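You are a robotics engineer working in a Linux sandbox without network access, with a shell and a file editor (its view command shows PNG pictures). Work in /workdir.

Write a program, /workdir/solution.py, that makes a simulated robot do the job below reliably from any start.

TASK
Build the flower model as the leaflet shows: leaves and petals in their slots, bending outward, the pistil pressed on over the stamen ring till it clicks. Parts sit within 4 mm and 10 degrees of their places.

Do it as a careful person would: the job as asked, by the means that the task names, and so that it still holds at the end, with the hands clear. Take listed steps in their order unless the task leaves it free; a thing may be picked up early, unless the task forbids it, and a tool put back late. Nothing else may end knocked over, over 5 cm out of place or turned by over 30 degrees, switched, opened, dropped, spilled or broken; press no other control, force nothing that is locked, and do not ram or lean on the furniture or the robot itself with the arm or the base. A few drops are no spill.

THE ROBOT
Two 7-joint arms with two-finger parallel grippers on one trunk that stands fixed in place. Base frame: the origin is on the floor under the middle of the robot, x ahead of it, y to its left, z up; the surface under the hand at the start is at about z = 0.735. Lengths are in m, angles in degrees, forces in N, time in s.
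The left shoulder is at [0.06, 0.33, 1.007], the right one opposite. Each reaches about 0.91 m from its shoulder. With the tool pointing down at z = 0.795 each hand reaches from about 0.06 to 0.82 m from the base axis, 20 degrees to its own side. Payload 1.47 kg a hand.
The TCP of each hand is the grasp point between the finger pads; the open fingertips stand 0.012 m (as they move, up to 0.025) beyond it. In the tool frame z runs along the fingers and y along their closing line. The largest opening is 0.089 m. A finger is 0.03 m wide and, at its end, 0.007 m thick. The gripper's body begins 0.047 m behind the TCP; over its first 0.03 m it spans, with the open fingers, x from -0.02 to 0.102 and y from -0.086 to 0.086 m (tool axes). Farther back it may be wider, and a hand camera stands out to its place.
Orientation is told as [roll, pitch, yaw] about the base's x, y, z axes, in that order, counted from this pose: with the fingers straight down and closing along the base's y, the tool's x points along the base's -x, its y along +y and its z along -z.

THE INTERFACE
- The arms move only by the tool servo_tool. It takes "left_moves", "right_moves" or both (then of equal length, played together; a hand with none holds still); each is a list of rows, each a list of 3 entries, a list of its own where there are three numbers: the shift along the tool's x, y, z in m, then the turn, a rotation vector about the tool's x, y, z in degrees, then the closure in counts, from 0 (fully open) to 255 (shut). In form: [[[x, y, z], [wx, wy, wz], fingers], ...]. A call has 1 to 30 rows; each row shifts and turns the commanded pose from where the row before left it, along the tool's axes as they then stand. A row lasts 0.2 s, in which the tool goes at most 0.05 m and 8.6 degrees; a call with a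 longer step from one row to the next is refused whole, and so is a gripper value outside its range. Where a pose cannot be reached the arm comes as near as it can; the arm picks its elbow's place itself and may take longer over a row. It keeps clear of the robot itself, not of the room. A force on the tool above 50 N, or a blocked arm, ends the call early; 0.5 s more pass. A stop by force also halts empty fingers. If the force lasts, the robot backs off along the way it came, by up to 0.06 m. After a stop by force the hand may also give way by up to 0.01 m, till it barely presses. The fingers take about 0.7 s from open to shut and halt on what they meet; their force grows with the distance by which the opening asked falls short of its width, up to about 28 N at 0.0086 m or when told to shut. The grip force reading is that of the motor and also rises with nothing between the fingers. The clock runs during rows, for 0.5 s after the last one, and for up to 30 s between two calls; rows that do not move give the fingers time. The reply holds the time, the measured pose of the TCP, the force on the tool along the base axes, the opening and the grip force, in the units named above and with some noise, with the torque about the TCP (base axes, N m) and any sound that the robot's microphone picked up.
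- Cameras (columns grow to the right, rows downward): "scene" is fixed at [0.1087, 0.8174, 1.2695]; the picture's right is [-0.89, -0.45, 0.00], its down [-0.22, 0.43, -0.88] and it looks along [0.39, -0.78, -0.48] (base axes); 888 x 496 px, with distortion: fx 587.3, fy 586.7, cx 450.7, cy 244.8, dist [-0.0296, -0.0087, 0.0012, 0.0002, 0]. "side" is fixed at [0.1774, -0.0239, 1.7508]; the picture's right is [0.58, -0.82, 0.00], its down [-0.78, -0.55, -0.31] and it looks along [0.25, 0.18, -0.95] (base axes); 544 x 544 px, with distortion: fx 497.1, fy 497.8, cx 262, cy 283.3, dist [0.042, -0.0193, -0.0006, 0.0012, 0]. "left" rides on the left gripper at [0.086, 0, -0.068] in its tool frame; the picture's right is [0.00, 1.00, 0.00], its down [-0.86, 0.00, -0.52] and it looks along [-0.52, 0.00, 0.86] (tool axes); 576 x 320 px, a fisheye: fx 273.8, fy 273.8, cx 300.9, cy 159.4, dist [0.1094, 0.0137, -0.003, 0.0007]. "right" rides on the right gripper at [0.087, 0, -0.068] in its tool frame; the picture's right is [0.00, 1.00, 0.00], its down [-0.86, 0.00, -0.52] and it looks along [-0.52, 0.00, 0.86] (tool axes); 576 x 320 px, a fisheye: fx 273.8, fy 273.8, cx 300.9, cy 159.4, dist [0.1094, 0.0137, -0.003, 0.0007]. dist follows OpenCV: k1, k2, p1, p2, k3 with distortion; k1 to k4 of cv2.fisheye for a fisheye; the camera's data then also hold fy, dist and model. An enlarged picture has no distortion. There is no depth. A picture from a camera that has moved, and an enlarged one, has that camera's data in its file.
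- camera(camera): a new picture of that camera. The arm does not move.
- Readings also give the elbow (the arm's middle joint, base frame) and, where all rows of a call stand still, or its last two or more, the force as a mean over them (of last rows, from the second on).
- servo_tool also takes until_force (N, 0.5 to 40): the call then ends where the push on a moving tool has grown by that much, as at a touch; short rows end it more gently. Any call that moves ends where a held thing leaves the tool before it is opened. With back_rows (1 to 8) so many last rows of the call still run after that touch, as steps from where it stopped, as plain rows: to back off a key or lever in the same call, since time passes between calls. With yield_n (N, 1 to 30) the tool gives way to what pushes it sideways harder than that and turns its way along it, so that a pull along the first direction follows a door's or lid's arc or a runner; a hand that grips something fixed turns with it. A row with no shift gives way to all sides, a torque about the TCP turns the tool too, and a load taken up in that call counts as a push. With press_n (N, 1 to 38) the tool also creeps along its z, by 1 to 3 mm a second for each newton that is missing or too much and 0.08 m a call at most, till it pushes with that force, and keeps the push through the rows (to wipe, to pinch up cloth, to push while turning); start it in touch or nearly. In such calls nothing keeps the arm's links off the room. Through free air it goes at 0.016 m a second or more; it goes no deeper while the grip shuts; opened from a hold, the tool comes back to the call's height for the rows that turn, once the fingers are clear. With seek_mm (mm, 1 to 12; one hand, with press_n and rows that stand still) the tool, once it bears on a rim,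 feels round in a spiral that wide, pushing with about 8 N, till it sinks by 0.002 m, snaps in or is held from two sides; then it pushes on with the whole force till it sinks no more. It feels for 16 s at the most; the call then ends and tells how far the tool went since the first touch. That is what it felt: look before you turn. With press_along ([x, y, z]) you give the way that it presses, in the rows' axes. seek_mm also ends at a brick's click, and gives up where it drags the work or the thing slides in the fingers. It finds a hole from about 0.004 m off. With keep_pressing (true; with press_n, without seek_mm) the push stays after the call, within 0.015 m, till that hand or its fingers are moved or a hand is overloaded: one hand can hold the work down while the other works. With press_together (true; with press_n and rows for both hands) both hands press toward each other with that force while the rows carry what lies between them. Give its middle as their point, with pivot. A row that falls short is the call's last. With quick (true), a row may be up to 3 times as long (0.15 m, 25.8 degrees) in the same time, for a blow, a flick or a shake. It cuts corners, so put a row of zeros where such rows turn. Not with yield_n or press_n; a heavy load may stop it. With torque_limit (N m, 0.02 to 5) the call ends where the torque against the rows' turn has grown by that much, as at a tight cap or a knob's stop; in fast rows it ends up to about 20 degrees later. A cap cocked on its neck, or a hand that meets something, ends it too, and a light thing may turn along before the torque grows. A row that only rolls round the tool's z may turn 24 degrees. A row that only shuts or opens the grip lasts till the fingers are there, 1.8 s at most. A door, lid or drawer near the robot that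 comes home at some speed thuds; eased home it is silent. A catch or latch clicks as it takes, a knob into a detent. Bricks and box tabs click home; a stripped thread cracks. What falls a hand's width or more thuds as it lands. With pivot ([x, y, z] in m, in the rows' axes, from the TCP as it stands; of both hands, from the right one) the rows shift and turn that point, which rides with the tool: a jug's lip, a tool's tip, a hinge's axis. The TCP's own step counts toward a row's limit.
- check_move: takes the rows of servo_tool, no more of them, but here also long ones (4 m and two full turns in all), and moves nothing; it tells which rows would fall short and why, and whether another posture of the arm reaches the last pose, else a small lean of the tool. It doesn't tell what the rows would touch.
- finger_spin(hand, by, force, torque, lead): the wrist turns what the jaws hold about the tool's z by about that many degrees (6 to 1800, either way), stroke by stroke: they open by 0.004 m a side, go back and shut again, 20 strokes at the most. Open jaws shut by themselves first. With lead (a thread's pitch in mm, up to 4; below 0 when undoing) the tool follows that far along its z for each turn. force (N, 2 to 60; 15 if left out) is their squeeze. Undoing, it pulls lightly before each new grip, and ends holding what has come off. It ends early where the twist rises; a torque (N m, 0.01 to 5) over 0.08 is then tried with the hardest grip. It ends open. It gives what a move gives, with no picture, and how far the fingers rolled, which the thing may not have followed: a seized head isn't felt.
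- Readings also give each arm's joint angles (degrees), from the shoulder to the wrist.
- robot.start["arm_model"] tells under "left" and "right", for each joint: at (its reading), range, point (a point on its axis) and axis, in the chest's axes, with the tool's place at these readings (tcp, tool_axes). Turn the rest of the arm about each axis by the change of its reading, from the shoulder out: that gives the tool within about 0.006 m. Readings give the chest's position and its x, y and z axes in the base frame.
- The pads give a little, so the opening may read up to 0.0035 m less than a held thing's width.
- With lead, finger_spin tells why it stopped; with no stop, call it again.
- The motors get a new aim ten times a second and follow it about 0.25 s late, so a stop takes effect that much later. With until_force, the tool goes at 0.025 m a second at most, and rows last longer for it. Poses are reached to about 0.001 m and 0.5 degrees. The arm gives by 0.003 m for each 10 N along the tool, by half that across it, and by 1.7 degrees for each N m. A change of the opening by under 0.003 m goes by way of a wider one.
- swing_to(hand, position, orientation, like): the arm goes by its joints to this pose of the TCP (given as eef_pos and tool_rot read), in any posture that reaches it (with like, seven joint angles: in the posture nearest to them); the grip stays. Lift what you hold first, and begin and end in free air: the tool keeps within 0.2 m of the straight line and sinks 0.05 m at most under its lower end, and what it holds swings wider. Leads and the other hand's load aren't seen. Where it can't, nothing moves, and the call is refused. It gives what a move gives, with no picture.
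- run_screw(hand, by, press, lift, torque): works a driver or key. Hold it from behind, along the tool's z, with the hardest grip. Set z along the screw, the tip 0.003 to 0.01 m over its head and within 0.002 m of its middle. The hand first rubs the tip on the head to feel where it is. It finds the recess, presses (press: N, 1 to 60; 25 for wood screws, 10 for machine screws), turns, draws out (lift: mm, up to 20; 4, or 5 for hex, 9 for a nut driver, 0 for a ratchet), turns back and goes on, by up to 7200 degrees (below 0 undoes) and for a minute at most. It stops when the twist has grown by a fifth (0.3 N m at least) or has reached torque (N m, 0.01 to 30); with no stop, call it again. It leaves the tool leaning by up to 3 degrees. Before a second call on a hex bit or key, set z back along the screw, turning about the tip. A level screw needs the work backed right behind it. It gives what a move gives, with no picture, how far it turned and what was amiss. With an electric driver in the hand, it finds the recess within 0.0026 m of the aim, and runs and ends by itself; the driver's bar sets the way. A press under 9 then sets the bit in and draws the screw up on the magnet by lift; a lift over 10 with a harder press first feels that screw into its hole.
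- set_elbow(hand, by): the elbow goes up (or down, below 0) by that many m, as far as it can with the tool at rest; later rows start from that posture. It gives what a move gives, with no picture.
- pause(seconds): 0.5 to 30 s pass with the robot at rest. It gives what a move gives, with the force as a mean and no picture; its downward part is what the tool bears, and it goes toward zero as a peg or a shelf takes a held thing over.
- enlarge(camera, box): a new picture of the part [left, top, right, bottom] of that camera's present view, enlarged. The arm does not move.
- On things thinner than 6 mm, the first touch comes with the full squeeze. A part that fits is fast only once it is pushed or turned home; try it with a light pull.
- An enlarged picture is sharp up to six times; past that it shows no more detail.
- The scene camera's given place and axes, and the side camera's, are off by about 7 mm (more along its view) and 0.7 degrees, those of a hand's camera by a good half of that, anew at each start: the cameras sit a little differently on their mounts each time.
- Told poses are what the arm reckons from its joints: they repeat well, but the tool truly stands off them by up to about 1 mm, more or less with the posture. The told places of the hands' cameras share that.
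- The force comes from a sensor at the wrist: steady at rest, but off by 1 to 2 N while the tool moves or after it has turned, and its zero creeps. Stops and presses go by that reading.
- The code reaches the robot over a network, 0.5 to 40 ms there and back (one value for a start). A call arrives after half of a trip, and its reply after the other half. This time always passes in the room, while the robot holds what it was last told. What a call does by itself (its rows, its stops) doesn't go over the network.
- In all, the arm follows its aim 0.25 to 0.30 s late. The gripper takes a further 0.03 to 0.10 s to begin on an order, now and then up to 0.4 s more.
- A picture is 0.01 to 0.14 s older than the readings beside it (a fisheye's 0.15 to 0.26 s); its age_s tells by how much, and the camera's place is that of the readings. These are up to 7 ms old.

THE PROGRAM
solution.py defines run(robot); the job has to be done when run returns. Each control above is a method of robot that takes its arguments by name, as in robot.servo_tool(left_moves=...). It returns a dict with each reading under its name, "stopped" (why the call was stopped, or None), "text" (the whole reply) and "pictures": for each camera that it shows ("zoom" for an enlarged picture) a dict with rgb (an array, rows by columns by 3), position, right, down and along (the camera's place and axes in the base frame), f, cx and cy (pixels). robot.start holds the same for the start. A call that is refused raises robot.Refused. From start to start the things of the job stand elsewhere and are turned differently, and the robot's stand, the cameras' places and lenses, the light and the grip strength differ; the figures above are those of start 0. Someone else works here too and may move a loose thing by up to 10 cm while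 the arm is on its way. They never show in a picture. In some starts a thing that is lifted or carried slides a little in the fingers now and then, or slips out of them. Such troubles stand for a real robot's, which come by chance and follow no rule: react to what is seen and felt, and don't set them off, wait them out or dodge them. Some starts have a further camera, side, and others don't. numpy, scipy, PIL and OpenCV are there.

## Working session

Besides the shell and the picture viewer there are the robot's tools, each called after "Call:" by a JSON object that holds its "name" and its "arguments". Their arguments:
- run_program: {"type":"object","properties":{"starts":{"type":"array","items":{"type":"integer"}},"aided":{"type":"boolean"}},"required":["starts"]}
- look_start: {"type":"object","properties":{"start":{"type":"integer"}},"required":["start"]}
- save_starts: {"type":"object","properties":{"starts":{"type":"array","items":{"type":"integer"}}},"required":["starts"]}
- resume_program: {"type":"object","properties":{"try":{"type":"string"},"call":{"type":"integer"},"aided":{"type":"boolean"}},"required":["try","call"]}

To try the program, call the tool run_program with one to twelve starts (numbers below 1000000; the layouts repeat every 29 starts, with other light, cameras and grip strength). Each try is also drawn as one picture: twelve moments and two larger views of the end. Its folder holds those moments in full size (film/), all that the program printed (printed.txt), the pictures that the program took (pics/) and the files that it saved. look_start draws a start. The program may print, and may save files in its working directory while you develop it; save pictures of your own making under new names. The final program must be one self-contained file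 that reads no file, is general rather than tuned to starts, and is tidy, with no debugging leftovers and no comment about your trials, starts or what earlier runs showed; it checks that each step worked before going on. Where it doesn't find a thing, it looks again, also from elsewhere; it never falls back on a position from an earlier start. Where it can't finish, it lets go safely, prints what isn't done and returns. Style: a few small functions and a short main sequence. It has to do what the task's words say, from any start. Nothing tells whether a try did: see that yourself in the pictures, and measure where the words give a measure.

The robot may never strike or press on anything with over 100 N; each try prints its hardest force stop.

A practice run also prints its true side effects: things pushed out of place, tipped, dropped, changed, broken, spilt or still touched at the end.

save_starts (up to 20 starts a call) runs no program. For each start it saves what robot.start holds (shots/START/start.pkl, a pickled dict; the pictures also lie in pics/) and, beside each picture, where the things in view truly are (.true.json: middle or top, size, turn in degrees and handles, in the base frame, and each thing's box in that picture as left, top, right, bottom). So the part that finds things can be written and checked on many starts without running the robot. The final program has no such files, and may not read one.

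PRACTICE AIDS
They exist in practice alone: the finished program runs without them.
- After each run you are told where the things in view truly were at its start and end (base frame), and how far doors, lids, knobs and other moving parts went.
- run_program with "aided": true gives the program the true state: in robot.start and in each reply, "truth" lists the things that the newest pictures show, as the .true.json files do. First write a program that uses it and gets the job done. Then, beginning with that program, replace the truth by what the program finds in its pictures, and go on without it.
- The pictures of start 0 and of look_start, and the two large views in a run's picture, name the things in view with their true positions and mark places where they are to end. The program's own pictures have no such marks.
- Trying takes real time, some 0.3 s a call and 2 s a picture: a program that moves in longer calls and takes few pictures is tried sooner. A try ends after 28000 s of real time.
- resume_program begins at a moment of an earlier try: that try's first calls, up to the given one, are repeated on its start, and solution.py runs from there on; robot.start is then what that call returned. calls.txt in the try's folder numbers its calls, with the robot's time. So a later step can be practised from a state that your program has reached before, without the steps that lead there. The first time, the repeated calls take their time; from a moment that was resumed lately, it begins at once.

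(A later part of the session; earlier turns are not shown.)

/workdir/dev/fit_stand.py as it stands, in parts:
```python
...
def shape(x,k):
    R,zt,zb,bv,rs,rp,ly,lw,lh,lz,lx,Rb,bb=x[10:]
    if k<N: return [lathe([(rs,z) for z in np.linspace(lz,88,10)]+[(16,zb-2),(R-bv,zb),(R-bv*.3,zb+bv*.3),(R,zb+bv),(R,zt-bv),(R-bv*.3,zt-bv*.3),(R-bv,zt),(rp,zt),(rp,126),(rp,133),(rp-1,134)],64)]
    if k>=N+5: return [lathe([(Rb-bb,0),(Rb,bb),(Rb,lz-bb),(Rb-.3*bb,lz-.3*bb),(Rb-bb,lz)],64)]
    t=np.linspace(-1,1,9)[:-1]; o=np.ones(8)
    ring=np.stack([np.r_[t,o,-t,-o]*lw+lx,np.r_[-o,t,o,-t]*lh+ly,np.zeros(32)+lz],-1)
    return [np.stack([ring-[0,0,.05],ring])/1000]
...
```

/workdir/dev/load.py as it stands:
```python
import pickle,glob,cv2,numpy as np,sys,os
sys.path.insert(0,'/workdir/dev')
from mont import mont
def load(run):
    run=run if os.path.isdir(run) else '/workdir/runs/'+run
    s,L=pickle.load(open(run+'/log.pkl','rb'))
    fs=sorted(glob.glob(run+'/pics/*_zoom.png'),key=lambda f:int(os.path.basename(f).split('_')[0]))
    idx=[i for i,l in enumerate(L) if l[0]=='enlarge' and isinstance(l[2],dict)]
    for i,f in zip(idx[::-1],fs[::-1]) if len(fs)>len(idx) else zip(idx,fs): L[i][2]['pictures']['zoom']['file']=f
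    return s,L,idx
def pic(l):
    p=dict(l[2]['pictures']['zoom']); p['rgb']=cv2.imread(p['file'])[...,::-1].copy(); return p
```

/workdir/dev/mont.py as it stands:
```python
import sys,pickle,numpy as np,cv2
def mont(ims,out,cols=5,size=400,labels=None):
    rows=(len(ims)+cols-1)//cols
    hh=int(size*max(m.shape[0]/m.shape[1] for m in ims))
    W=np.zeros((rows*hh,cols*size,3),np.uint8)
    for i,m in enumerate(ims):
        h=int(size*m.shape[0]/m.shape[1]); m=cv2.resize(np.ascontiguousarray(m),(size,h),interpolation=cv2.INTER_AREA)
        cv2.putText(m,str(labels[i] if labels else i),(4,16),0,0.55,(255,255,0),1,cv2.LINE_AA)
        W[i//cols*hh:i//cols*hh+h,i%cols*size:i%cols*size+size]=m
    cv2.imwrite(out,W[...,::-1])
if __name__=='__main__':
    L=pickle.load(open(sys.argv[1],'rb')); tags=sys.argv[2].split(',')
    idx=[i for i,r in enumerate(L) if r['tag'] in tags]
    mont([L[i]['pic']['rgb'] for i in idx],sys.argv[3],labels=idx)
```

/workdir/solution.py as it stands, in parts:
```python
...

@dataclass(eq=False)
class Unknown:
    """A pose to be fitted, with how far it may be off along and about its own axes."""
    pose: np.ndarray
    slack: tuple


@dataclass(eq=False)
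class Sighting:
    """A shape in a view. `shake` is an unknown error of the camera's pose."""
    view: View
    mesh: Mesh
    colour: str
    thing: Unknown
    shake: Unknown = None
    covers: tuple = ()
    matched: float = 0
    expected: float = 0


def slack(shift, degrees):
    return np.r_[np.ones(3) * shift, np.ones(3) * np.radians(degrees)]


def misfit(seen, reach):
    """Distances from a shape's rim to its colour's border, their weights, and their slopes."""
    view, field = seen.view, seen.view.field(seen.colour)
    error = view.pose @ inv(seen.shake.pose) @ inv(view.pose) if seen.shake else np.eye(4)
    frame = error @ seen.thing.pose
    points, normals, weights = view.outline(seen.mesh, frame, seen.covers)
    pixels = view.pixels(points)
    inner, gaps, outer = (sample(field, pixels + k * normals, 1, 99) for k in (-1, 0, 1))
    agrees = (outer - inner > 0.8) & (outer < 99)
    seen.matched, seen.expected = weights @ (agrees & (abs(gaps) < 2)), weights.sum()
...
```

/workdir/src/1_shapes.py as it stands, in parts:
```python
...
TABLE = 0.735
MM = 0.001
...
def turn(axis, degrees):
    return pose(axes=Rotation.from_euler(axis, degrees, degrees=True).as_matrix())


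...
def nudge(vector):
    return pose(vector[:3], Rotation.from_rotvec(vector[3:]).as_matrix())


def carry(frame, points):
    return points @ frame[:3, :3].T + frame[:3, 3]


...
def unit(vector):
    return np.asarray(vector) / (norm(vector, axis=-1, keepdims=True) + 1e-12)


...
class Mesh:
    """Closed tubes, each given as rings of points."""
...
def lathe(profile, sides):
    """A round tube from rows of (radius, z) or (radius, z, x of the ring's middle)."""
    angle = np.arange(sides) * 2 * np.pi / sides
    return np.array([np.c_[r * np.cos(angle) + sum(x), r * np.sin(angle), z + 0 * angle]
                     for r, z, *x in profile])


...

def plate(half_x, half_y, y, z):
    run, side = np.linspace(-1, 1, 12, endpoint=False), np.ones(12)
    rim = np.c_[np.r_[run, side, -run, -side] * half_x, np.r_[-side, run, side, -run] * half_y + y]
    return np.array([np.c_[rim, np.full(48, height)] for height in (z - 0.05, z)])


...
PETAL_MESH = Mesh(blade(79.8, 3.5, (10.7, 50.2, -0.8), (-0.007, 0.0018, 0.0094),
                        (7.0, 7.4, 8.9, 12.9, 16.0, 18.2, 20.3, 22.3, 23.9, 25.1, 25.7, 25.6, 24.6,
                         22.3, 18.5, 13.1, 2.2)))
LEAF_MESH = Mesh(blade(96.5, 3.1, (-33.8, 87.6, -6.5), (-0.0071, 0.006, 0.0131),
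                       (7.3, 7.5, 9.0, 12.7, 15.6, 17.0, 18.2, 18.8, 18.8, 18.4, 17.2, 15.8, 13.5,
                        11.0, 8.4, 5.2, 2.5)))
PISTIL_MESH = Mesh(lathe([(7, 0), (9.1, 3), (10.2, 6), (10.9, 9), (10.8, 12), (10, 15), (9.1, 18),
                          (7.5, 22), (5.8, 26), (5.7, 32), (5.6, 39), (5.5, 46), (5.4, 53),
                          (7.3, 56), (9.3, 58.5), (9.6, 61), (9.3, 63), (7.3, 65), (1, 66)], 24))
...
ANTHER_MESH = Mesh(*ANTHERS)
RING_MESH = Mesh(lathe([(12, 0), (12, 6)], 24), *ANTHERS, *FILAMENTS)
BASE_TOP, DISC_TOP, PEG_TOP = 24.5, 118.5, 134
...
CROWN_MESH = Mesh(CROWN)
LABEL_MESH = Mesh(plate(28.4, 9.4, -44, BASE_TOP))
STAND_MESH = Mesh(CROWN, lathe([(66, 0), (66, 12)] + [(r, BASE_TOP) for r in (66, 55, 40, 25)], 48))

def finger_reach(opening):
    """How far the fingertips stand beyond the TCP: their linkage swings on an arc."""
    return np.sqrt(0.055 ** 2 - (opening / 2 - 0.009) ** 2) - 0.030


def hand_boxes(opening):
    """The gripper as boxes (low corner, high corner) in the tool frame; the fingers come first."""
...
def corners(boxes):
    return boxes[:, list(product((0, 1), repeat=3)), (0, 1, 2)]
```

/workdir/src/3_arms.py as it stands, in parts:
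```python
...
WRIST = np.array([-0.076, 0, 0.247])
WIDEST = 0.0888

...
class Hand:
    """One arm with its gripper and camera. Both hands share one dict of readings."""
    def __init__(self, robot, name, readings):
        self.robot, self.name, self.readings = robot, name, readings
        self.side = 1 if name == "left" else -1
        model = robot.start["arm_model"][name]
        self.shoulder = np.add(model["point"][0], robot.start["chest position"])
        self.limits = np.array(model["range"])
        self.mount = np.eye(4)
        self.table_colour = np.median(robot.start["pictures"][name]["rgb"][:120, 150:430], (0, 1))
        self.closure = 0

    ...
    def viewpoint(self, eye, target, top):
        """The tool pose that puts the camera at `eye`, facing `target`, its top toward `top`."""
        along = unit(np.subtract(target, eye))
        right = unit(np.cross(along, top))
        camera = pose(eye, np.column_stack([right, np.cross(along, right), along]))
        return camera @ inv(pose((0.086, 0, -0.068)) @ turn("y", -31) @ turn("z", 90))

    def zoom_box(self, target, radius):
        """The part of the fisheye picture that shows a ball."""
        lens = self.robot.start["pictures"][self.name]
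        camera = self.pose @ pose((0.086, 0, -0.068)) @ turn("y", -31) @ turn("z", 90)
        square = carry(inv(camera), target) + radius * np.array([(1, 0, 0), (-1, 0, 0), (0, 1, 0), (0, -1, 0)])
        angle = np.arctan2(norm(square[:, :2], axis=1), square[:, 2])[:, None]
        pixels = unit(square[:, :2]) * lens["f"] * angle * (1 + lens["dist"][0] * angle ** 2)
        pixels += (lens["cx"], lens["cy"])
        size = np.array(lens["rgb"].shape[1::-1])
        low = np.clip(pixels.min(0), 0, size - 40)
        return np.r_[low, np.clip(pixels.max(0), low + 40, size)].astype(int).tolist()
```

View /workdir/pics/m.png

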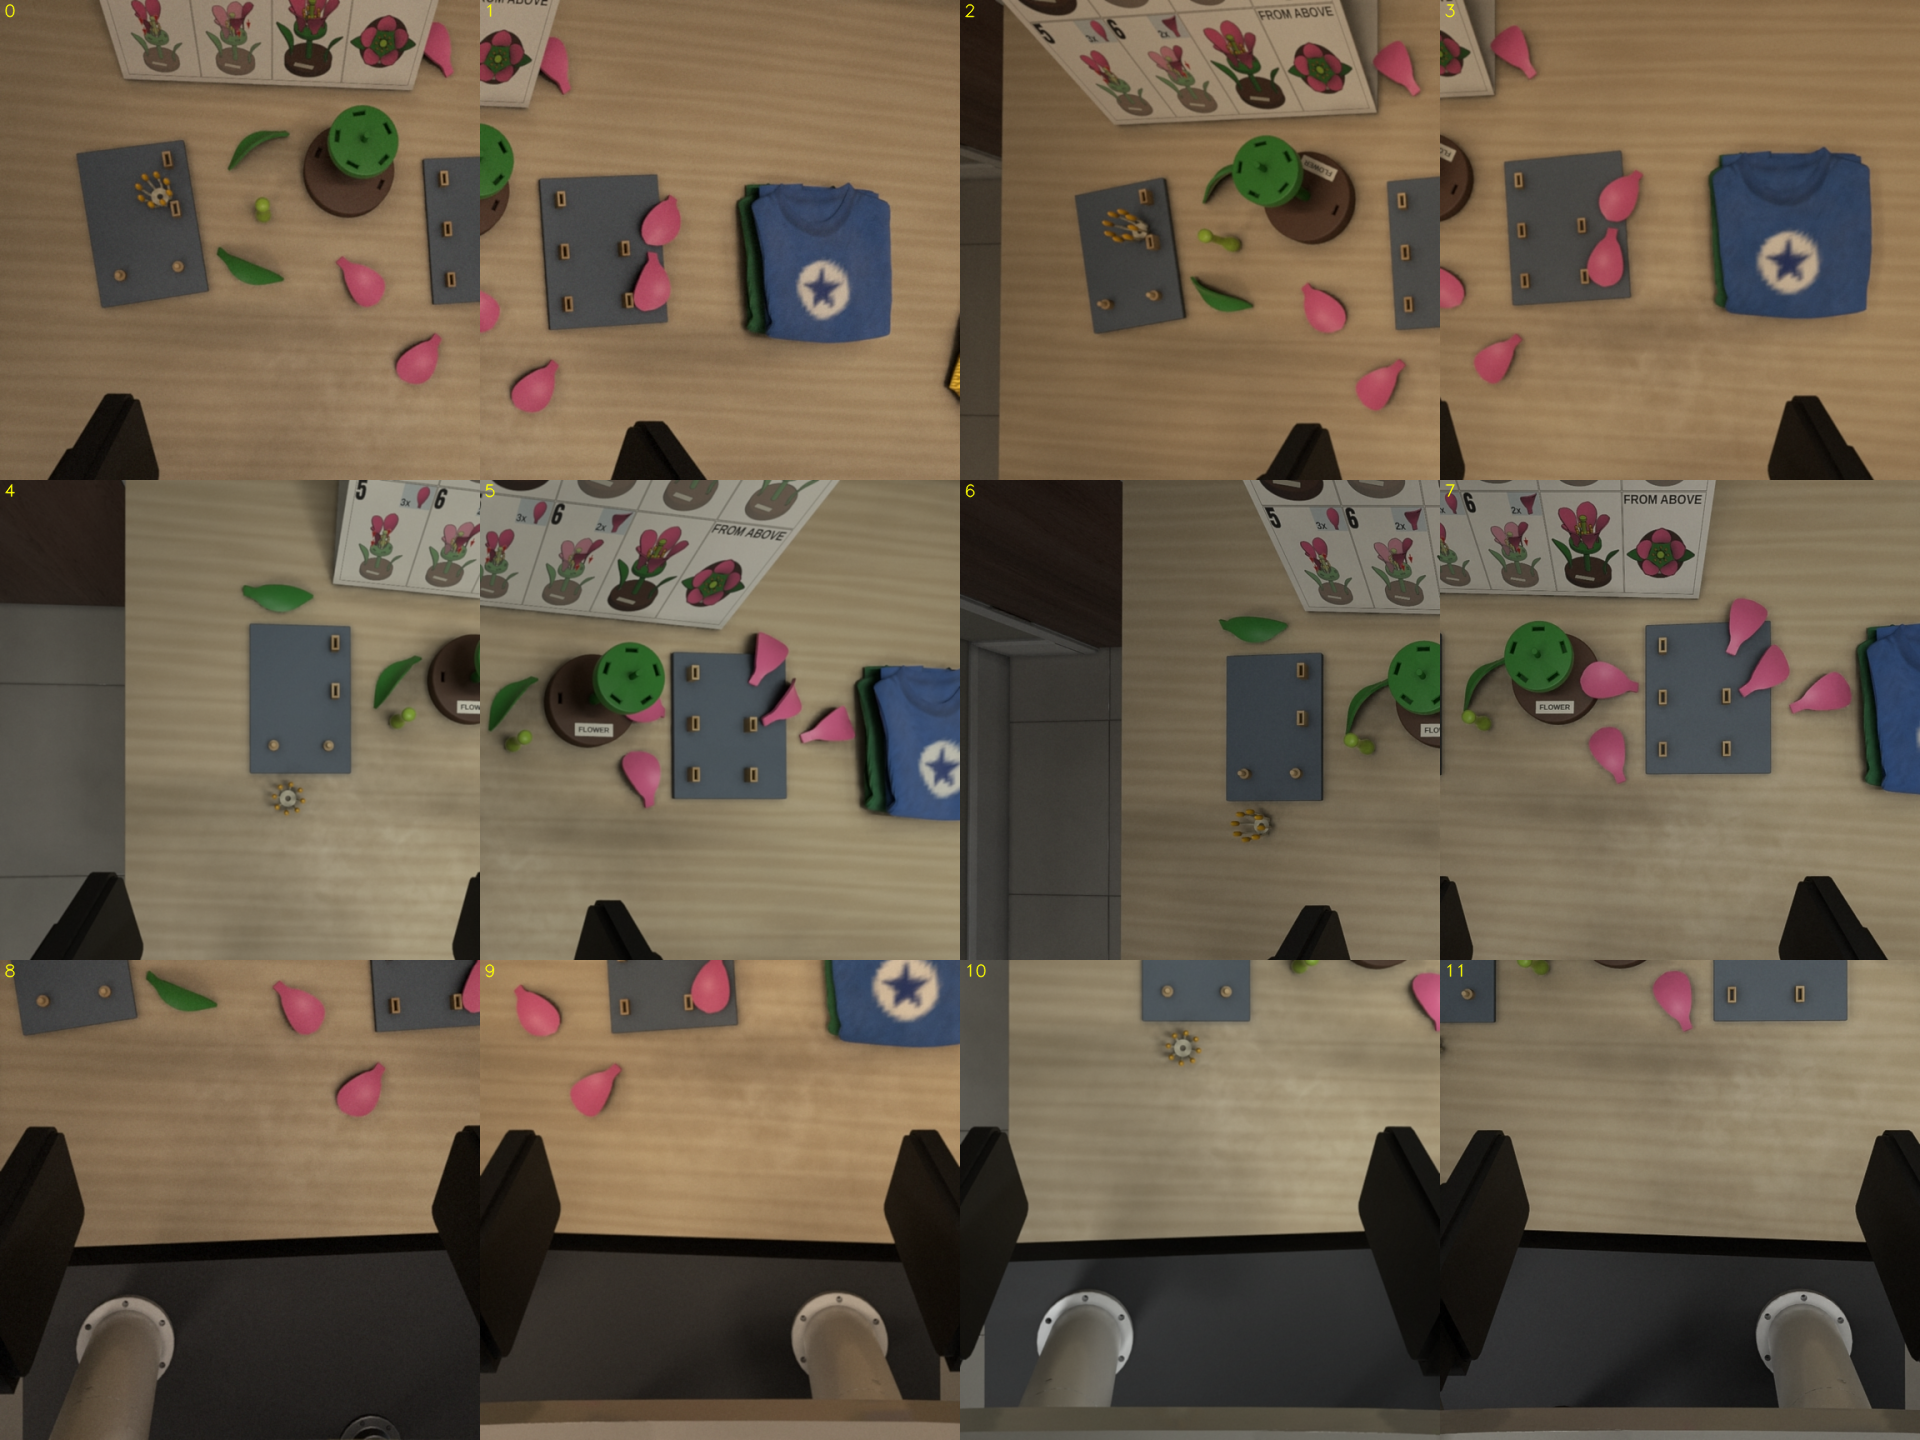

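```bash
cd /workdir; cat > src/2_vision.py <<'EOF'


# ---------------------------------------------------------------- pictures

# Hue, its spread (degrees) and least strength of each colour, counted from the table's colour.
COLOURS = {"pink": (-40, 22, 0.34), "green": (147, 21, 0.33), "lime": (110, 15, 0.33),
           "orange": (82, 14, 0.42), "blue": (-125, 30, 0.28), "deep blue": (-125, 30, 0.8)}
FAR = np.float32(9)


def sample(image, pixels, order=0, outside=0):
    return ndimage.map_coordinates(image, [pixels[..., 1], pixels[..., 0]], order=order, cval=outside)


class View:
    """An enlarged picture from a hand camera, its colours told relative to the table's."""

    def __init__(self, picture, hand):
        axes = np.column_stack([picture[axis] for axis in ("right", "down", "along")])
        self.told = pose(picture["position"], Rotation.from_matrix(axes).as_matrix())
        self.mount, self.shake = hand.mount, Thing(None, np.eye(4))
        self.focal, self.centre = picture["f"], (picture["cx"], picture["cy"])
        self.light = cv2.GaussianBlur(np.float32(picture["rgb"] / hand.table_colour), (0, 0), 0.7)
        red, green, blue = np.log(self.light + 0.04).transpose(2, 0, 1)
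        self.chroma = red - green + 1j * (green - blue)
        self.range = np.full(red.shape, FAR)
        self.fields = {}

    @property
    def pose(self):
        return self.told @ self.mount.pose @ self.shake.pose

    def project(self, points):
        """Pixels and depths of points."""
        local = carry(inv(self.pose), points)
        depths = np.maximum(local[..., 2], 0.005)
        return local[..., :2] / depths[..., None] * self.focal + self.centre, depths

    def hide(self, hand):
        """Marks what a gripper covers."""
        boxes = hand_boxes(hand.opening) + np.array([[-MM], [MM]])
        for pixels, depths in map(self.project, carry(hand.pose, corners(boxes))):
            if depths.min() > 0.01:
                cv2.fillConvexPoly(self.range, cv2.convexHull(np.int32(pixels)), 0)

    def mask(self, colour):
        if colour == "white":
            return (self.light[..., 2] > 0.6) & (self.chroma.real < 0.03) & (self.chroma.imag < -0.05)
        if colour == "black":
            return self.light.max(2) < 0.4
        hue, spread, least = COLOURS[colour]
        off = np.angle(self.chroma * np.exp(-1j * np.radians(hue)), deg=True)
        return (abs(off) < spread) & (abs(self.chroma) > least)

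    def field(self, colour):
        """Distance in pixels to the border of a colour, below zero inside it."""
        if colour not in self.fields:
            mask = cv2.medianBlur(np.uint8(self.mask(colour)), 3)
            inner, outer = (cv2.distanceTransform(m, cv2.DIST_L2, 5) - 0.5 for m in (mask, 1 - mask))
            signed = np.clip(np.where(mask, -inner, outer), -90, 90)
            self.fields[colour] = cv2.GaussianBlur(signed, (0, 0), 0.8)
        return self.fields[colour]

    def draw(self, mesh, frame):
        """The depth picture of a shape."""
        pixels, depths = self.project(carry(frame, mesh.points))
        quads, depths = np.int32(pixels * 16)[mesh.faces], depths[mesh.faces].mean(1)
        image = np.full_like(self.range, FAR)
        for face in np.argsort(-depths):
            cv2.fillConvexPoly(image, quads[face], depths[face], cv2.LINE_8, 4)
        return image


class Sighting:
    """One coloured shape of a thing in a view, among other things that may cover it."""

    def __init__(self, view, thing, mesh, colour, others):
        self.view, self.thing, self.mesh, self.field = view, thing, mesh, view.field(colour)
        self.matched = self.expected = 0
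        self.range = view.range.copy()
        for other in others:
            if other is not thing or mesh is LABEL_MESH:
                self.range = np.minimum(self.range, view.draw(other.kind.body, other.pose) + 0.012)
            if other is not thing and colour in other.kind.looks:
                self.range[view.draw(other.kind.looks[colour], other.pose) < FAR] = 0
        self.range = cv2.erode(self.range, np.ones((5, 5)))

    def outline(self):
        """The visible rim: its points, their outward normals in the picture, and their weights."""
        mesh, points = self.mesh, carry(self.thing.pose, self.mesh.points)
        pixels, depths = self.view.project(points)
        quads = pixels[mesh.faces]
        a, b = quads[:, 2] - quads[:, 0], quads[:, 3] - quads[:, 1]
        facing = np.sign(a[:, 0] * b[:, 1] - a[:, 1] * b[:, 0])[mesh.edge_faces]
        rim = facing.prod(1) < 0
        edges = mesh.edges[rim]
        run = pixels[edges[:, 1]] - pixels[edges[:, 0]]
        normals = unit(run[:, ::-1] * (1, -1)) * facing[rim, :1]
        beside = pixels[edges].mean(1) + 2 * normals
        keep = ((sample(self.view.draw(mesh, self.thing.pose), beside) == FAR)
                & (sample(self.range, beside) > depths[edges].mean(1)))
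        return points[edges[keep]].mean(1), normals[keep], np.minimum(norm(run[keep], axis=1), 15) / 10

    def misfit(self, reach):
        """Distances from the rim to the colour's border, their weights, and their slopes."""
        view = self.view
        points, normals, weights = self.outline()
        pixels, depths = view.project(points)
        inner, gaps, outer = (sample(self.field, pixels + k * normals, 1, 99) for k in (-1, 0, 1))
        agrees = (outer - inner > 0.8) & (outer < 99)
        close = abs(gaps) < 0.8 + 0.7 * MM * view.focal / depths
        self.matched, self.expected = weights @ (agrees & close), weights.sum()

        def slopes(about):
            axes = about[:3, None, :3].T
            moves = np.r_[axes + 0 * points, np.cross(axes, points - about[:3, 3])]
            return ((view.project(points + 1e-5 * moves)[0] - pixels) * normals).sum(2).T / 1e-5

        by_camera = -slopes(view.pose)
        return (gaps, weights * agrees / (1 + (gaps / reach) ** 2) ** 2,
                {self.thing: slopes(self.thing.pose), view.mount: by_camera, view.shake: by_camera})


def sight(thing, views, others=()):
    return [Sighting(view, thing, mesh, colour, others)
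            for view in views for colour, mesh in thing.kind.looks.items()]


def slack(shift, degrees):
    """How far a pose may be off along and about its own axes."""
    return np.r_[np.ones(3) * shift, np.ones(3) * np.radians(degrees)]


def fit(sightings, free, reach=25):
    """Moves the poses in `free` (thing: slack) till the rims lie on their colours' borders."""
    scale = np.concatenate(list(free.values()))
    total = np.zeros(len(scale))
    for near in np.r_[np.geomspace(reach, 2.5, 10), 2.5, 2.5]:
        trust = 1 + near ** 2 / 8
        normal, pull = np.eye(len(scale)) * trust, total.copy()
        for seen in sightings:
            gaps, weights, slopes = seen.misfit(near)
            rows = np.hstack([slopes.get(thing, np.zeros((len(gaps), 6))) for thing in free]) * scale
            normal += rows.T @ (rows * weights[:, None])
            pull += rows.T @ (weights * gaps)
        step = -np.linalg.solve(normal, pull)
        total += step
        for thing, move in zip(free, (step * scale).reshape(-1, 6)):
            thing.pose = thing.pose @ nudge(move)


def match(sightings):
    """The share of the rims that the last fit found where it expected them."""
    return sum(s.matched for s in sightings) / (sum(s.expected for s in sightings) + 1)
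EOF
python3 - <<'EOF'
import re
s=open('/workdir/src/1_shapes.py').read()
s=s.replace('''

def finger_reach(opening):''','''

@dataclass(eq=False)
class Kind:
    """A sort of thing: its body, its shapes by colour, its fattest spot, and how it may lie."""
    name: str
    body: Mesh
    looks: dict
    heart: tuple = (0, 0, 0)
    rests: tuple = (np.eye(4),)


@dataclass(eq=False)
class Thing:
    kind: Kind
    pose: np.ndarray


def tipped(*angles):
    return tuple(turn("y", tilt) @ turn("z", roll) for tilt, roll in angles)


STAND = Kind("stand", STAND_MESH, {"green": CROWN_MESH, "white": LABEL_MESH}, (0, 0, 0.113))
LEAF = Kind("leaf", LEAF_MESH, {"green": LEAF_MESH}, (0.009, 0, 0.057),
            tipped((76, 49), (76, -49), (66, 0), (112, 180)))
RING = Kind("stamen ring", RING_MESH, {"orange": ANTHER_MESH}, (0, 0, 0.036),
            tipped((0, 0), (77, 22.5), (180, 0)))
PISTIL = Kind("pistil", PISTIL_MESH, {"lime": PISTIL_MESH}, (0, 0, 0.028), tipped((0, 0), (92, 0)))
PETAL = Kind("petal", PETAL_MESH, {"pink": PETAL_MESH}, (0.014, 0, 0.057),
             tipped((66, 0), (115, 180), (76, 55), (76, -55)))


def finger_reach(opening):''')
open('/workdir/src/1_shapes.py','w').write(s)
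s=open('/workdir/src/3_arms.py').read()
s=s.replace('self.mount = np.eye(4)','self.mount = Thing(None, np.eye(4))')
s=s.replace('inv(pose((0.086, 0, -0.068)) @ turn("y", -31) @ turn("z", 90))','inv(CAMERA)').replace('self.pose @ pose((0.086, 0, -0.068)) @ turn("y", -31) @ turn("z", 90)','self.pose @ CAMERA')
s=s.replace('WIDEST = 0.0888','CAMERA = pose((0.086, 0, -0.068)) @ turn("y", -31) @ turn("z", 90)\nWIDEST = 0.0888')
open('/workdir/src/3_arms.py','w').write(s)
EOF
cat >> dev/load.py <<'EOF'
def lib():
    import types
    m=types.ModuleType('sol'); sys.modules['sol']=m
    for f in sorted(glob.glob('/workdir/src/*.py')): exec(compile(open(f).read(),f,'exec'),m.__dict__)
    m.note=lambda *a:None
    return m
class Stub:
    class Refused(Exception): pass
    def __init__(s,start): s.start=start
def truth(s,L):
    th={}
    for t in s.get('truth',[])+sum([l[2].get('truth',[]) for l in L if isinstance(l[2],dict)],[]): th[t['name'],tuple(np.round(t['centre'],2))]=t
    return list(th.values())
def overlay(p,sights,scale=1):
    im=p['rgb'].copy()
    for s in sights:
        P,n,w=s.outline(); px,d=s.view.project(P)
        for q in px: cv2.circle(im,tuple(np.int32(q*16)),12,(0,255,255),-1,cv2.LINE_AA,4)
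    return im
np.set_printoptions(suppress=True,linewidth=200,precision=2)
EOF
cat > dev/cal1.py <<'EOF'
from load import *
import time
S=lib(); globals().update({k:v for k,v in S.__dict__.items() if k[0]!='_'})
out={}; ims=[]
for run in sorted(glob.glob('/workdir/runs/009_*')):
    s,L,idx=load(run); H={n:Hand(Stub(s),n,dict(s)) for n in('left','right')}
    t=[t for t in truth(s,L) if t['name']=='flower stand'][0]
    T=pose((*t['centre'][:2],TABLE))@turn('z',t['yaw']); st=Thing(STAND,T.copy())
    ii=[i for i in idx if L[i][1]['tag'] in('top','cal','obs')]
    V=[View(pic(L[i]),H[L[i][1]['camera']]) for i in ii]
    t0=time.time(); sg=sight(st,V,[st])
    fr={st:slack((.01,.01,.0002),(.01,.01,5)),**{h.mount:slack(.004,.5) for h in H.values()}}
    fit(sg,fr,40); m0=match(sg)
    fr.update({v.shake:slack(.0003,.02) for v in V}); fit(sg,fr,6)
    e=inv(T)@st.pose
    print(run[-3:],len(V),'%.2f %.2f'%(m0,match(sg)),np.array([x.matched/(x.expected+.1) for x in sg[1::2]]).round(1),(st.pose-T)[:3,3]*1e3,'%.1f'%np.degrees(np.arctan2(e[1,0],e[0,0])),*[np.r_[h.mount.pose[:3,3]*1e3,Rotation.from_matrix(h.mount.pose[:3,:3]).as_rotvec(True)].round(1) for h in H.values()],'shake %.2f'%np.sqrt(np.mean([(carry(v.shake.pose,np.array([0,0,.4]))[:2]**2).sum() for v in V])*1e6),'%.1fs'%(time.time()-t0))
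    out[run]={n:h.mount.pose for n,h in H.items()}
    if len(ims)<8: ims+=[overlay(pic(L[i]),sg[2*k:2*k+2]) for k,i in enumerate(ii)][::2]
pickle.dump(out,open('/workdir/dev/mounts.pkl','wb'))
mont(ims,'/workdir/pics/m.png',cols=4,size=480)
EOF
cd dev; python3 cal1.py
```

```text
203 8 0.98 0.98 [1. 1. 1. 1. 1. 1. 1. 1.] [-0.71  0.22  0.5 ] -0.2 [-5.2  0.2  1.4 -0.2  0.   0.1] [-5.   2.   0.2 -0.2 -0.3 -0.5] shake 0.23 0.9s
204 8 0.91 0.95 [1.  1.  0.8 0.7 1.  0.  1.  1. ] [ 0.34 -0.69  0.8 ] -0.2 [-4.1 -0.4 -8.4  0.3 -0.3 -0.2] [ 1.3  0.3 -5.6  0.3 -0.3  0.5] shake 0.50 0.8s
207 8 0.90 0.91 [0.  0.  0.  0.  0.9 0.  1.  0.9] [-1.02  0.5   1.6 ] -0.6 [ 6.3  3.6 -1.1 -0.1  0.1 -0.2] [  1.1   1.4 -12.8   0.2   0.    0.2] shake 0.32 0.8s
208 8 0.93 0.93 [1.  1.  0.8 0.9 0.8 0.8 1.  0.7] [-0.44  0.66 -0.26] -0.1 [ 3.8  3.6  3.7  0.3 -0.2  0.1] [-0.4  4.8 -2.3  0.2  0.5  0.6] shake 0.36 0.8s
209 8 0.97 0.97 [1. 1. 1. 1. 1. 1. 1. 1.] [-0.93 -1.73  0.45] 0.0 [-1.5 -0.6 -5.3 -0.3  0.2 -0.1] [ 0.6  3.4  2.5 -0.1  0.5  0.2] shake 0.29 0.8s
210 8 0.96 0.96 [1.  0.9 1.  1.  1.  1.  1.  1. ] [-0.08 -0.82  0.6 ] 0.4 [-0.  -2.   0.6  0.2 -0.3 -0.1] [ 0.4 -1.1 -1.8  0.2 -0.2  0.1] shake 0.17 0.8s
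211 8 0.90 0.92 [0.7 1.  0.5 0.  0.7 0.  0.9 0.7] [-1.42  0.75  0.51] 0.2 [-1.1  1.1 -0.4 -0.  -0.3  0.2] [ 0.4 -3.1 10.  -0.3  0.1 -0.1] shake 0.47 0.7s
212 8 0.85 0.88 [0.  1.  0.  0.8 0.5 1.  0.9 0.6] [-2.15 -0.2   0.57] 0.7 [-3.2  1.2  4.9 -0.  -0.1  0.5] [-0.3 -0.3 -4.3 -0.2  0.1  0.1] shake 0.68 0.8s
213 8 0.97 0.96 [1. 1. 1. 1. 1. 1. 1. 1.] [-0.55 -0.16 -0.58] -0.0 [-2.9  2.5  0.2  0.1  0.3  0.1] [-0.9  6.5 -0.2  0.1 -0.1  0.1] shake 0.27 0.8s
214 8 0.95 0.97 [1. 1. 1. 1. 1. 1. 1. 1.] [-0.57  0.58  0.96] -0.0 [ 3.8 -0.4 -1.  -0.3 -0.4  0.1] [-2.1 -0.6 -2.1 -0.3 -0.3  0.1] shake 0.44 0.8s
215 8 0.99 0.99 [1. 1. 1. 1. 1. 1. 1. 1.] [-0.83 -0.08  0.36] -0.1 [ 1.6 -0.3 -3.3 -0.4  0.4 -0.1] [-0.   0.  -0.4 -0.3 -0.  -0.1] shake 0.30 0.8s
216 8 0.88 0.91 [0.4 1.  0.4 0.  0.9 0.  0.9 0.8] [-1.5   1.31  0.61] 0.6 [ 7.2  5.5  4.9 -0.2 -0.5  0.4] [-6.2  0.3 -3.3  0.5  0.3  0.3] shake 0.58 0.8s
```

View /workdir/pics/m.png

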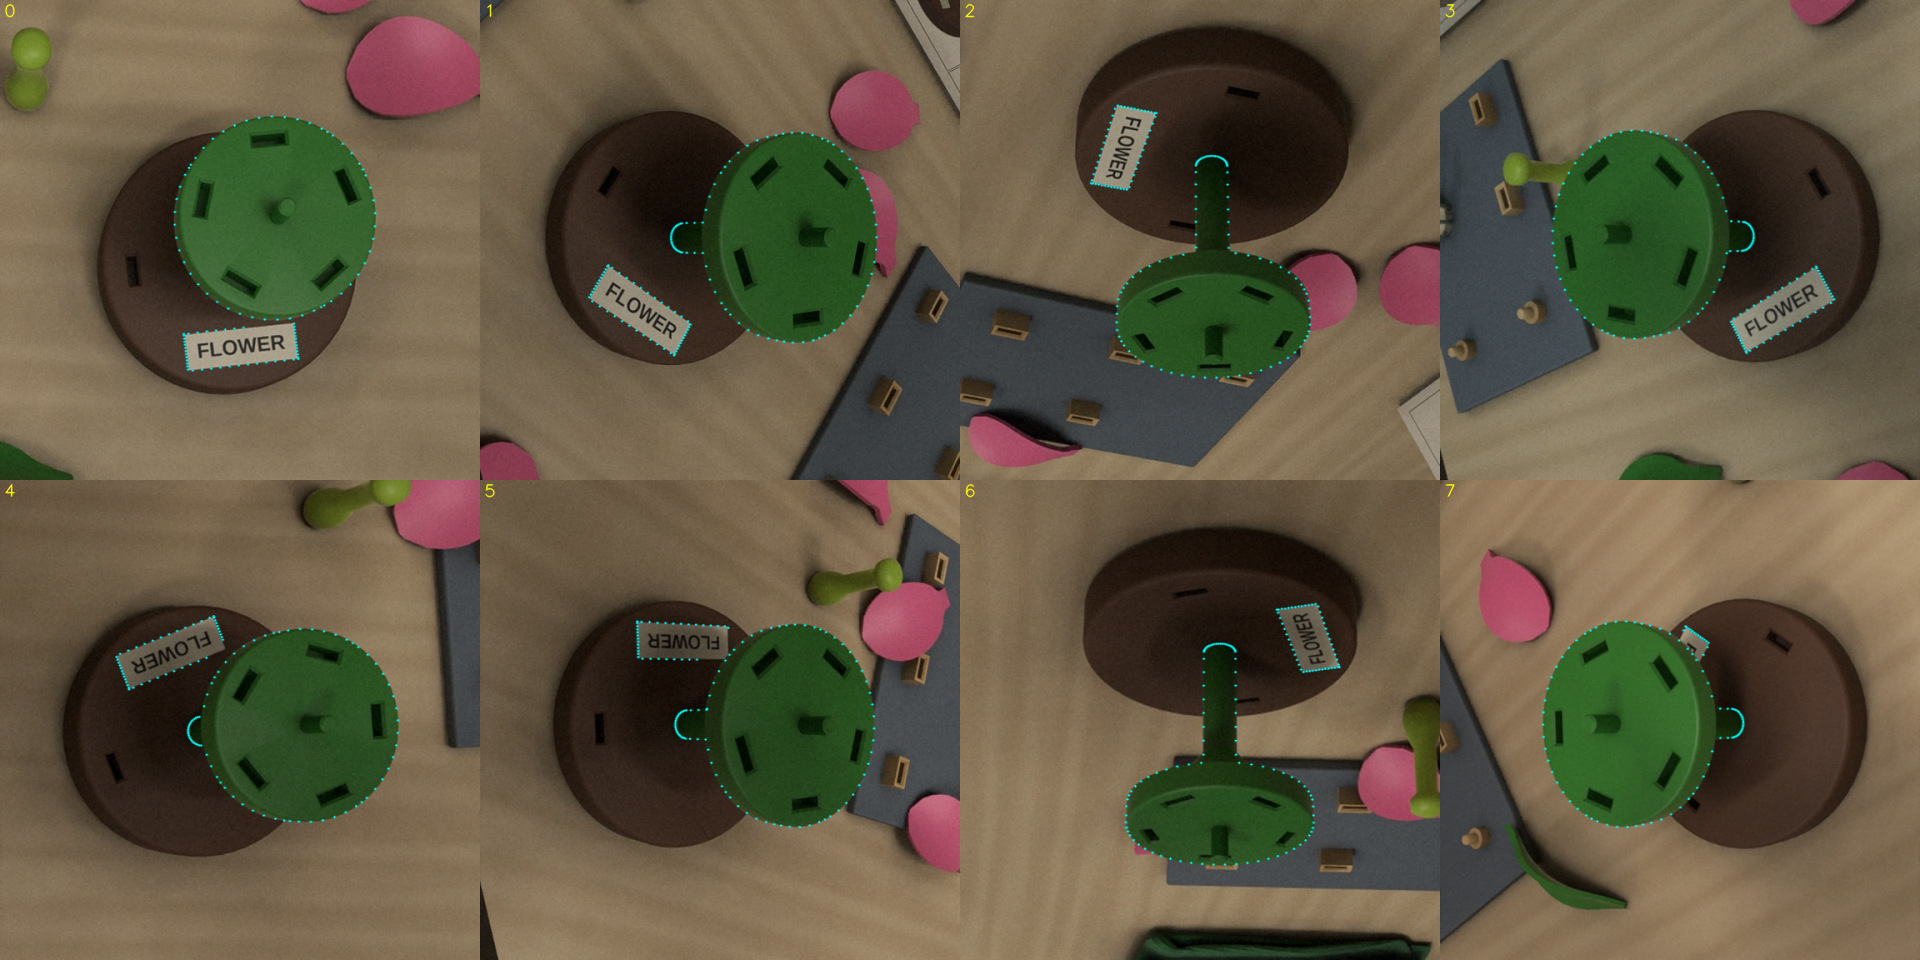

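```bash
cd /workdir/dev; cat > col2.py <<'EOF'
from load import *
S=lib(); globals().update({k:v for k,v in S.__dict__.items() if k[0]!='_'})
M=pickle.load(open('mounts.pkl','rb'))
BASE=Mesh(lathe([(63,2),(63,BASE_TOP)],48))
import collections
D=collections.defaultdict(list)
for run in sorted(M):
    s,L,idx=load(run); H={n:Hand(Stub(s),n,dict(s)) for n in('left','right')}
    t=[t for t in truth(s,L) if t['name']=='flower stand'][0]
    T=pose((*t['centre'][:2],TABLE))@turn('z',t['yaw'])
    o=[]
    for n,h in H.items():
        h.mount.pose=M[run][n]
        tl=[pic(L[i])['rgb'] for i in idx if L[i][1]['tag']=='tile' and L[i][1]['camera']==n]
        med=np.median(tl[0 if n=='right' else 1].reshape(-1,3),0); o+=[h.table_colour,med,np.diff(np.log(h.table_colour/med))]; h.table_colour=med
    print(run[-3:],*o)
    for i in idx:
        if L[i][1]['tag'] not in('top','cal','obs'): continue
        v=View(pic(L[i]),H[L[i][1]['camera']]); er=lambda m,k=9:cv2.erode(np.uint8(m),np.ones((k,k)))>0
        c=v.draw(CROWN_MESH,T)<9; l=v.draw(LABEL_MESH,T)<9; b=v.draw(BASE,T)<9
        for nm,m in (('label',er(l&~c,5)),('base',er(b&~l&~c)),('crown',er(c)),('bg',er(~b&~c,41))):
            if m.sum()<200: continue
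            x=np.c_[v.light[m][:,1],v.chroma[m].real,v.chroma[m].imag]
            if nm=='label': x=x[x[:,0]>np.median(x[:,0])]
            D[nm].append(np.percentile(x,[5,50,95],0))
for nm,x in D.items():
    x=np.array(x); print(nm,'p5:',np.percentile(x[:,0],[2,50],0).T.ravel(),'med:',np.percentile(x[:,1],[2,50,98],0).T.ravel(),'p95:',np.percentile(x[:,2],[50,98],0).T.ravel())
EOF
python3 col2.py
```

```text
203 [147. 127.  99.] [123. 105.  82.] [ 0.01 -0.  ] [148. 134. 107.] [119. 106.  84.] [0.02 0.01]
204 [138. 117.  89.] [141. 118.  92.] [ 0.01 -0.02] [166. 141. 109.] [105.  87.  68.] [ 0.02 -0.01]
207 [160. 134. 107.] [157. 131. 104.] [0.   0.01] [172. 151. 119.] [82. 78. 69.] [-0.08 -0.12]
208 [131. 116.  90.] [112.  98.  77.] [ 0.01 -0.01] [166. 152. 122.] [120. 107.  84.] [0.03 0.02]
209 [150. 133. 107.] [128. 115.  91.] [-0.01  0.02] [177. 155. 122.] [123. 105.  82.] [0.03 0.01]
210 [217. 193. 156.] [194. 170. 135.] [0.01 0.02] [183. 166. 137.] [145. 128. 104.] [0.03 0.02]
211 [146. 131. 103.] [135. 118.  93.] [ 0.03 -0.  ] [146. 128. 100.] [106.  91.  73.] [ 0.02 -0.03]
212 [162. 133. 101.] [145. 118.  89.] [0.01 0.01] [172. 139. 101.] [123.  98.  70.] [0.01 0.02]
213 [139. 121.  94.] [127. 109.  86.] [ 0.01 -0.02] [148. 132. 102.] [84. 81. 66.] [-0.08 -0.05]
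214 [162.  148.5 118. ] [135. 122.  98.] [ 0.01 -0.01] [148. 134. 107.] [93. 84. 67.] [0. 0.]
215 [111. 103.  86.] [97. 89. 77.] [ 0.01 -0.04] [127. 117.  97.] [96. 87. 73.] [ 0.02 -0.01]
216 [158. 143. 113.] [139. 123.  98.] [ 0.02 -0.01] [164. 144. 113.] [102.  90.  70.] [-0.    0.01]
label p5: [ 0.57  1.28 -0.11 -0.1  -0.13 -0.12] med: [ 0.64  1.33  1.89 -0.1  -0.09  0.02 -0.12 -0.1   0.02] p95: [ 1.44  1.91 -0.07  0.03 -0.08  0.03]
base p5: [ 0.09  0.16  0.07  0.11 -0.51 -0.02] med: [ 0.22  0.35  0.56  0.11  0.16  0.26 -0.02  0.04  0.14] p95: [0.46 0.92 0.24 0.65 0.22 0.35]
crown p5: [ 0.22  0.31 -1.11 -0.99  0.28  0.52] med: [ 0.6   0.83  1.19 -0.87 -0.82 -0.64  0.43  0.65  0.77] p95: [ 0.89  1.28 -0.6  -0.45  0.97  1.08]
bg p5: [ 0.31  0.57 -0.37 -0.21 -0.5  -0.29] med: [ 0.83  1.01  1.39 -0.02 -0.01  0.1  -0.    0.02  0.13] p95: [1.23 1.81 0.18 0.65 0.06 0.53]
```

```bash
cd /workdir; python3 - <<'EOF'
s=open('/workdir/src/2_vision.py').read()
s=s.replace('(self.light[..., 2] > 0.6) & (self.chroma.real < 0.03) & (self.chroma.imag < -0.05)','(self.light[..., 2] > 0.3) & (abs(self.chroma + 0.11 + 0.11j) < 0.14)')
open('/workdir/src/2_vision.py','w').write(s)
EOF
cd dev; python3 cal1.py | cut -c1-100; cat > fing.py <<'EOF'
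from load import *
S=lib(); globals().update({k:v for k,v in S.__dict__.items() if k[0]!='_'})
M=pickle.load(open('mounts.pkl','rb'))
X,Z=np.meshgrid(np.arange(-30,30,.1),np.arange(-35,25,.1))
acc=[np.zeros(X.shape),np.zeros(X.shape)]; ims=[]
for run in sorted(M):
    s,L,idx=load(run); rd=dict(s); H={n:Hand(Stub(s),n,rd) for n in('left','right')}
    for i in idx:
        if L[i][1]['tag']!='fingers': continue
        h=H[L[i][1]['camera']]; h.mount.pose=M[run][h.name]; rd.update(L[2][2]); rd.update(L[i][2])
        v=View(pic(L[i]),h)
        if len(ims)<2: print((inv(h.pose)@v.told)[:3].round(4)*1000, h.opening)
        for k,sd in enumerate((1,-1)):
            px,_=v.project(carry(h.pose,np.stack([X,0*X+sd*44.4,Z],-1)*MM))
            g=sample(v.light[...,1],px,1); acc[k]+=cv2.Canny(np.uint8(g<.45)*255,1,2)>0
            if len(ims)<2: ims.append(np.uint8(np.clip(g**.5*255,0,255))[...,None].repeat(3,2))
ims+=[np.uint8(np.clip(a*90,0,255))[...,None].repeat(3,2) for a in acc]
for m in ims: m[50::100,:,0]=255; m[:,::100,0]=255
mont(ims,'/workdir/pics/m.png',cols=4,size=480)
EOF
python3 fing.py
```

```text
203 8 0.98 0.98 [1. 1. 1. 1. 1. 1. 1. 1.] [-0.7   0.22  0.48] -0.2 [-5.2  0.2  1.5 -0.2  0.   0.1] [
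204 8 0.93 0.95 [1.  1.  1.  0.9 1.  0.  1.  1. ] [ 0.42 -0.66  0.74] -0.1 [-4.3 -0.4 -8.2  0.3 -0.2
207 8 0.94 0.95 [0.8 0.  0.6 0.  1.  0.  1.  1. ] [-1.04  0.49  1.61] -0.7 [ 6.4  3.7 -1.2 -0.1  0.1
208 8 0.96 0.96 [1.  1.  1.  1.  1.  0.9 1.  0.9] [-0.4   0.74 -0.27] 0.1 [ 3.6  3.4  3.7  0.2 -0.2 
209 8 0.97 0.97 [1. 1. 1. 1. 1. 1. 1. 1.] [-0.92 -1.74  0.41] 0.0 [-1.5 -0.6 -5.1 -0.3  0.2 -0.1] [ 
210 8 0.96 0.96 [1.  0.9 1.  1.  1.  1.  1.  1. ] [-0.06 -0.82  0.59] 0.4 [-0.1 -2.1  0.6  0.2 -0.3 
211 8 0.95 0.96 [1. 1. 1. 0. 1. 0. 1. 1.] [-1.39  0.73  0.57] -0.0 [-1.3  0.8 -0.4 -0.1 -0.3  0.1] [
212 8 0.88 0.91 [0.  1.  0.  0.8 0.9 1.  1.  1. ] [-2.06 -0.15  0.55] 0.3 [-3.4  1.4  4.9 -0.  -0.1 
213 8 0.97 0.96 [1. 1. 1. 1. 1. 1. 1. 1.] [-0.56 -0.14 -0.56] -0.0 [-2.9  2.5  0.2  0.1  0.3  0.1] [
214 8 0.95 0.97 [1. 1. 1. 1. 1. 1. 1. 1.] [-0.56  0.58  0.95] -0.0 [ 3.8 -0.4 -0.9 -0.3 -0.4  0.1] [
215 8 0.99 0.99 [1. 1. 1. 1. 1. 1. 1. 1.] [-0.82 -0.07  0.34] -0.1 [ 1.6 -0.3 -3.2 -0.4  0.4 -0.1] [
216 8 0.91 0.94 [0.8 1.  0.8 0.  1.  0.  0.9 1. ] [-1.43  1.29  0.66] 0.4 [ 7.1  4.9  4.9 -0.3 -0.4 
[[  -0.7 -856.8 -515.6   85.9]
 [1000.    -0.7   -0.2   -0.7]
 [  -0.2 -515.6  856.8  -68.6]] 0.0888
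```

View /workdir/pics/m.png

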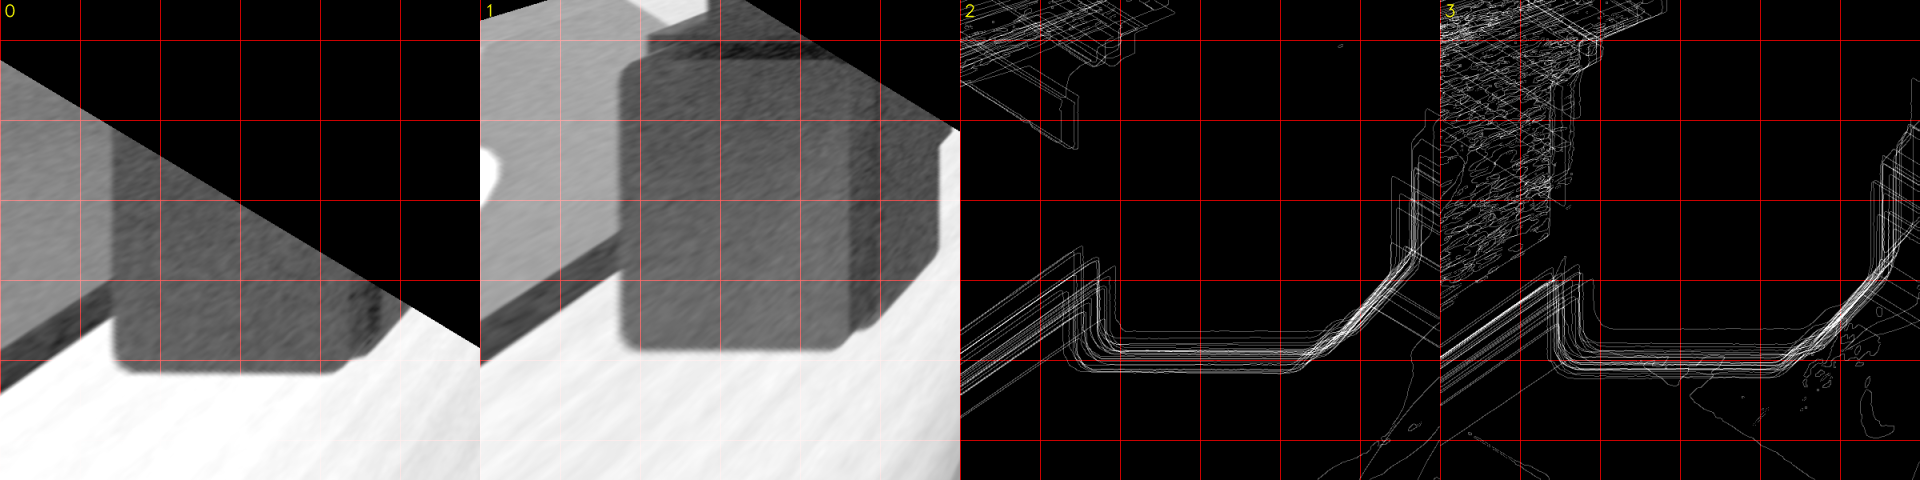

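```bash
cd /workdir; python3 - <<'EOF'
s=open('/workdir/src/1_shapes.py').read()
s=s.replace('def plate(half_x, half_y, y, z):','def block(half_x, half_y, y, heights):').replace('for height in (z - 0.05, z)])','for height in heights])').replace('Mesh(plate(28.4, 9.4, -44, BASE_TOP))','Mesh(block(28.4, 9.4, -44, (BASE_TOP - 0.05, BASE_TOP)))\nFINGER_MESH = Mesh(*(block(14.7, 4.5, y, np.linspace(-4, 10, 8)) for y in (-48.9, 48.9)))')
s=s.replace('STAND = Kind(','FINGERS = Kind("open fingers", FINGER_MESH, {"black": FINGER_MESH})\nSTAND = Kind(')
open('/workdir/src/1_shapes.py','w').write(s)
EOF
cd dev; cat > cal2.py <<'EOF'
from load import *
import time
S=lib(); globals().update({k:v for k,v in S.__dict__.items() if k[0]!='_'})
M=pickle.load(open('mounts.pkl','rb')); ims=[]; R={0:[],1:[]}; out={}
vec=lambda T:np.r_[T[:3,3]*1e3,Rotation.from_matrix(T[:3,:3]).as_rotvec(True)]
for run in sorted(M):
    s,L,idx=load(run); rd=dict(s); rd.update(L[2][2]); res=[]
    t=[t for t in truth(s,L) if t['name']=='flower stand'][0]
    T=pose((*t['centre'][:2],TABLE))@turn('z',t['yaw'])
    for tags in (('top','cal','obs'),('top','obs')):
        H={n:Hand(Stub(s),n,rd) for n in('left','right')}; st=Thing(STAND,T.copy()); fs=[]
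        for i in idx:
            if L[i][1]['tag']=='fingers':
                h=H[L[i][1]['camera']]; g=sight(Thing(FINGERS,h.pose),[View(pic(L[i]),h)]); fit(g,{h.mount:slack(.005,.3)},60); fs+=g
                if len(ims)<4 and len(tags)==2: ims.append(overlay(pic(L[i]),g))
        f0={n:h.mount.pose for n,h in H.items()}
        V=[View(pic(L[i]),H[L[i][1]['camera']]) for i in idx if L[i][1]['tag'] in tags]
        sg=sight(st,V,[st])
        fr={st:slack((.01,.01,.0002),(.01,.01,5)),**{h.mount:slack(.004,.5) for h in H.values()},**{v.shake:slack(.0003,.02) for v in V}}
        fit(sg+fs,fr,30); res.append({n:h.mount.pose for n,h in H.items()})
    out[run]=res[0]
    for n in H:
        for k,(a,b) in enumerate(((M[run][n],res[0][n]),(res[0][n],res[1][n]),(res[0][n],f0[n]))):
            d=inv(a)@b; p=np.array([0,.035,.12]); R.setdefault(k,[]).append(np.r_[(carry(d,p)-p)*1e3,vec(d)[3:]])
    print(run[-3:],'%.2f %.2f'%(match(fs),match(sg)),(st.pose-T)[:3,3]*1e3)
for k in R: print(k,np.mean(R[k],0),np.std(R[k],0))
pickle.dump(out,open('mounts2.pkl','wb'))
mont(ims,'/workdir/pics/m.png',cols=4,size=480)
EOF
python3 cal2.py
```

```text
203 0.55 0.97 [-0.47  0.08  0.25]
204 0.55 0.95 [ 0.27 -0.19  0.09]
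207 0.57 0.96 [-0.45  0.27  0.48]
208 0.57 0.95 [-0.82  0.77  0.24]
209 0.56 0.98 [-0.78 -1.72  0.17]
210 0.54 0.96 [-0.12 -1.11  0.2 ]
211 0.61 0.94 [-1.31  0.95  0.07]
212 0.53 0.88 [-1.53 -0.38  0.02]
213 0.59 0.95 [-1.11 -0.18 -0.07]
214 0.60 0.96 [-0.23  0.72  0.1 ]
215 0.57 0.99 [-0.5   0.38  0.09]
216 0.56 0.94 [-1.27  1.36  0.06]
0 [-0.16  0.07  0.37  0.03  0.02 -0.  ] [0.61 0.36 0.76 0.05 0.09 0.06]
1 [-0.01 -0.1  -0.07 -0.01 -0.02  0.03] [0.04 0.31 0.23 0.03 0.03 0.06]
2 [-0.06 -0.43 -0.25  0.07  0.11  0.09] [0.19 0.42 0.27 0.24 0.37 0.38]
```

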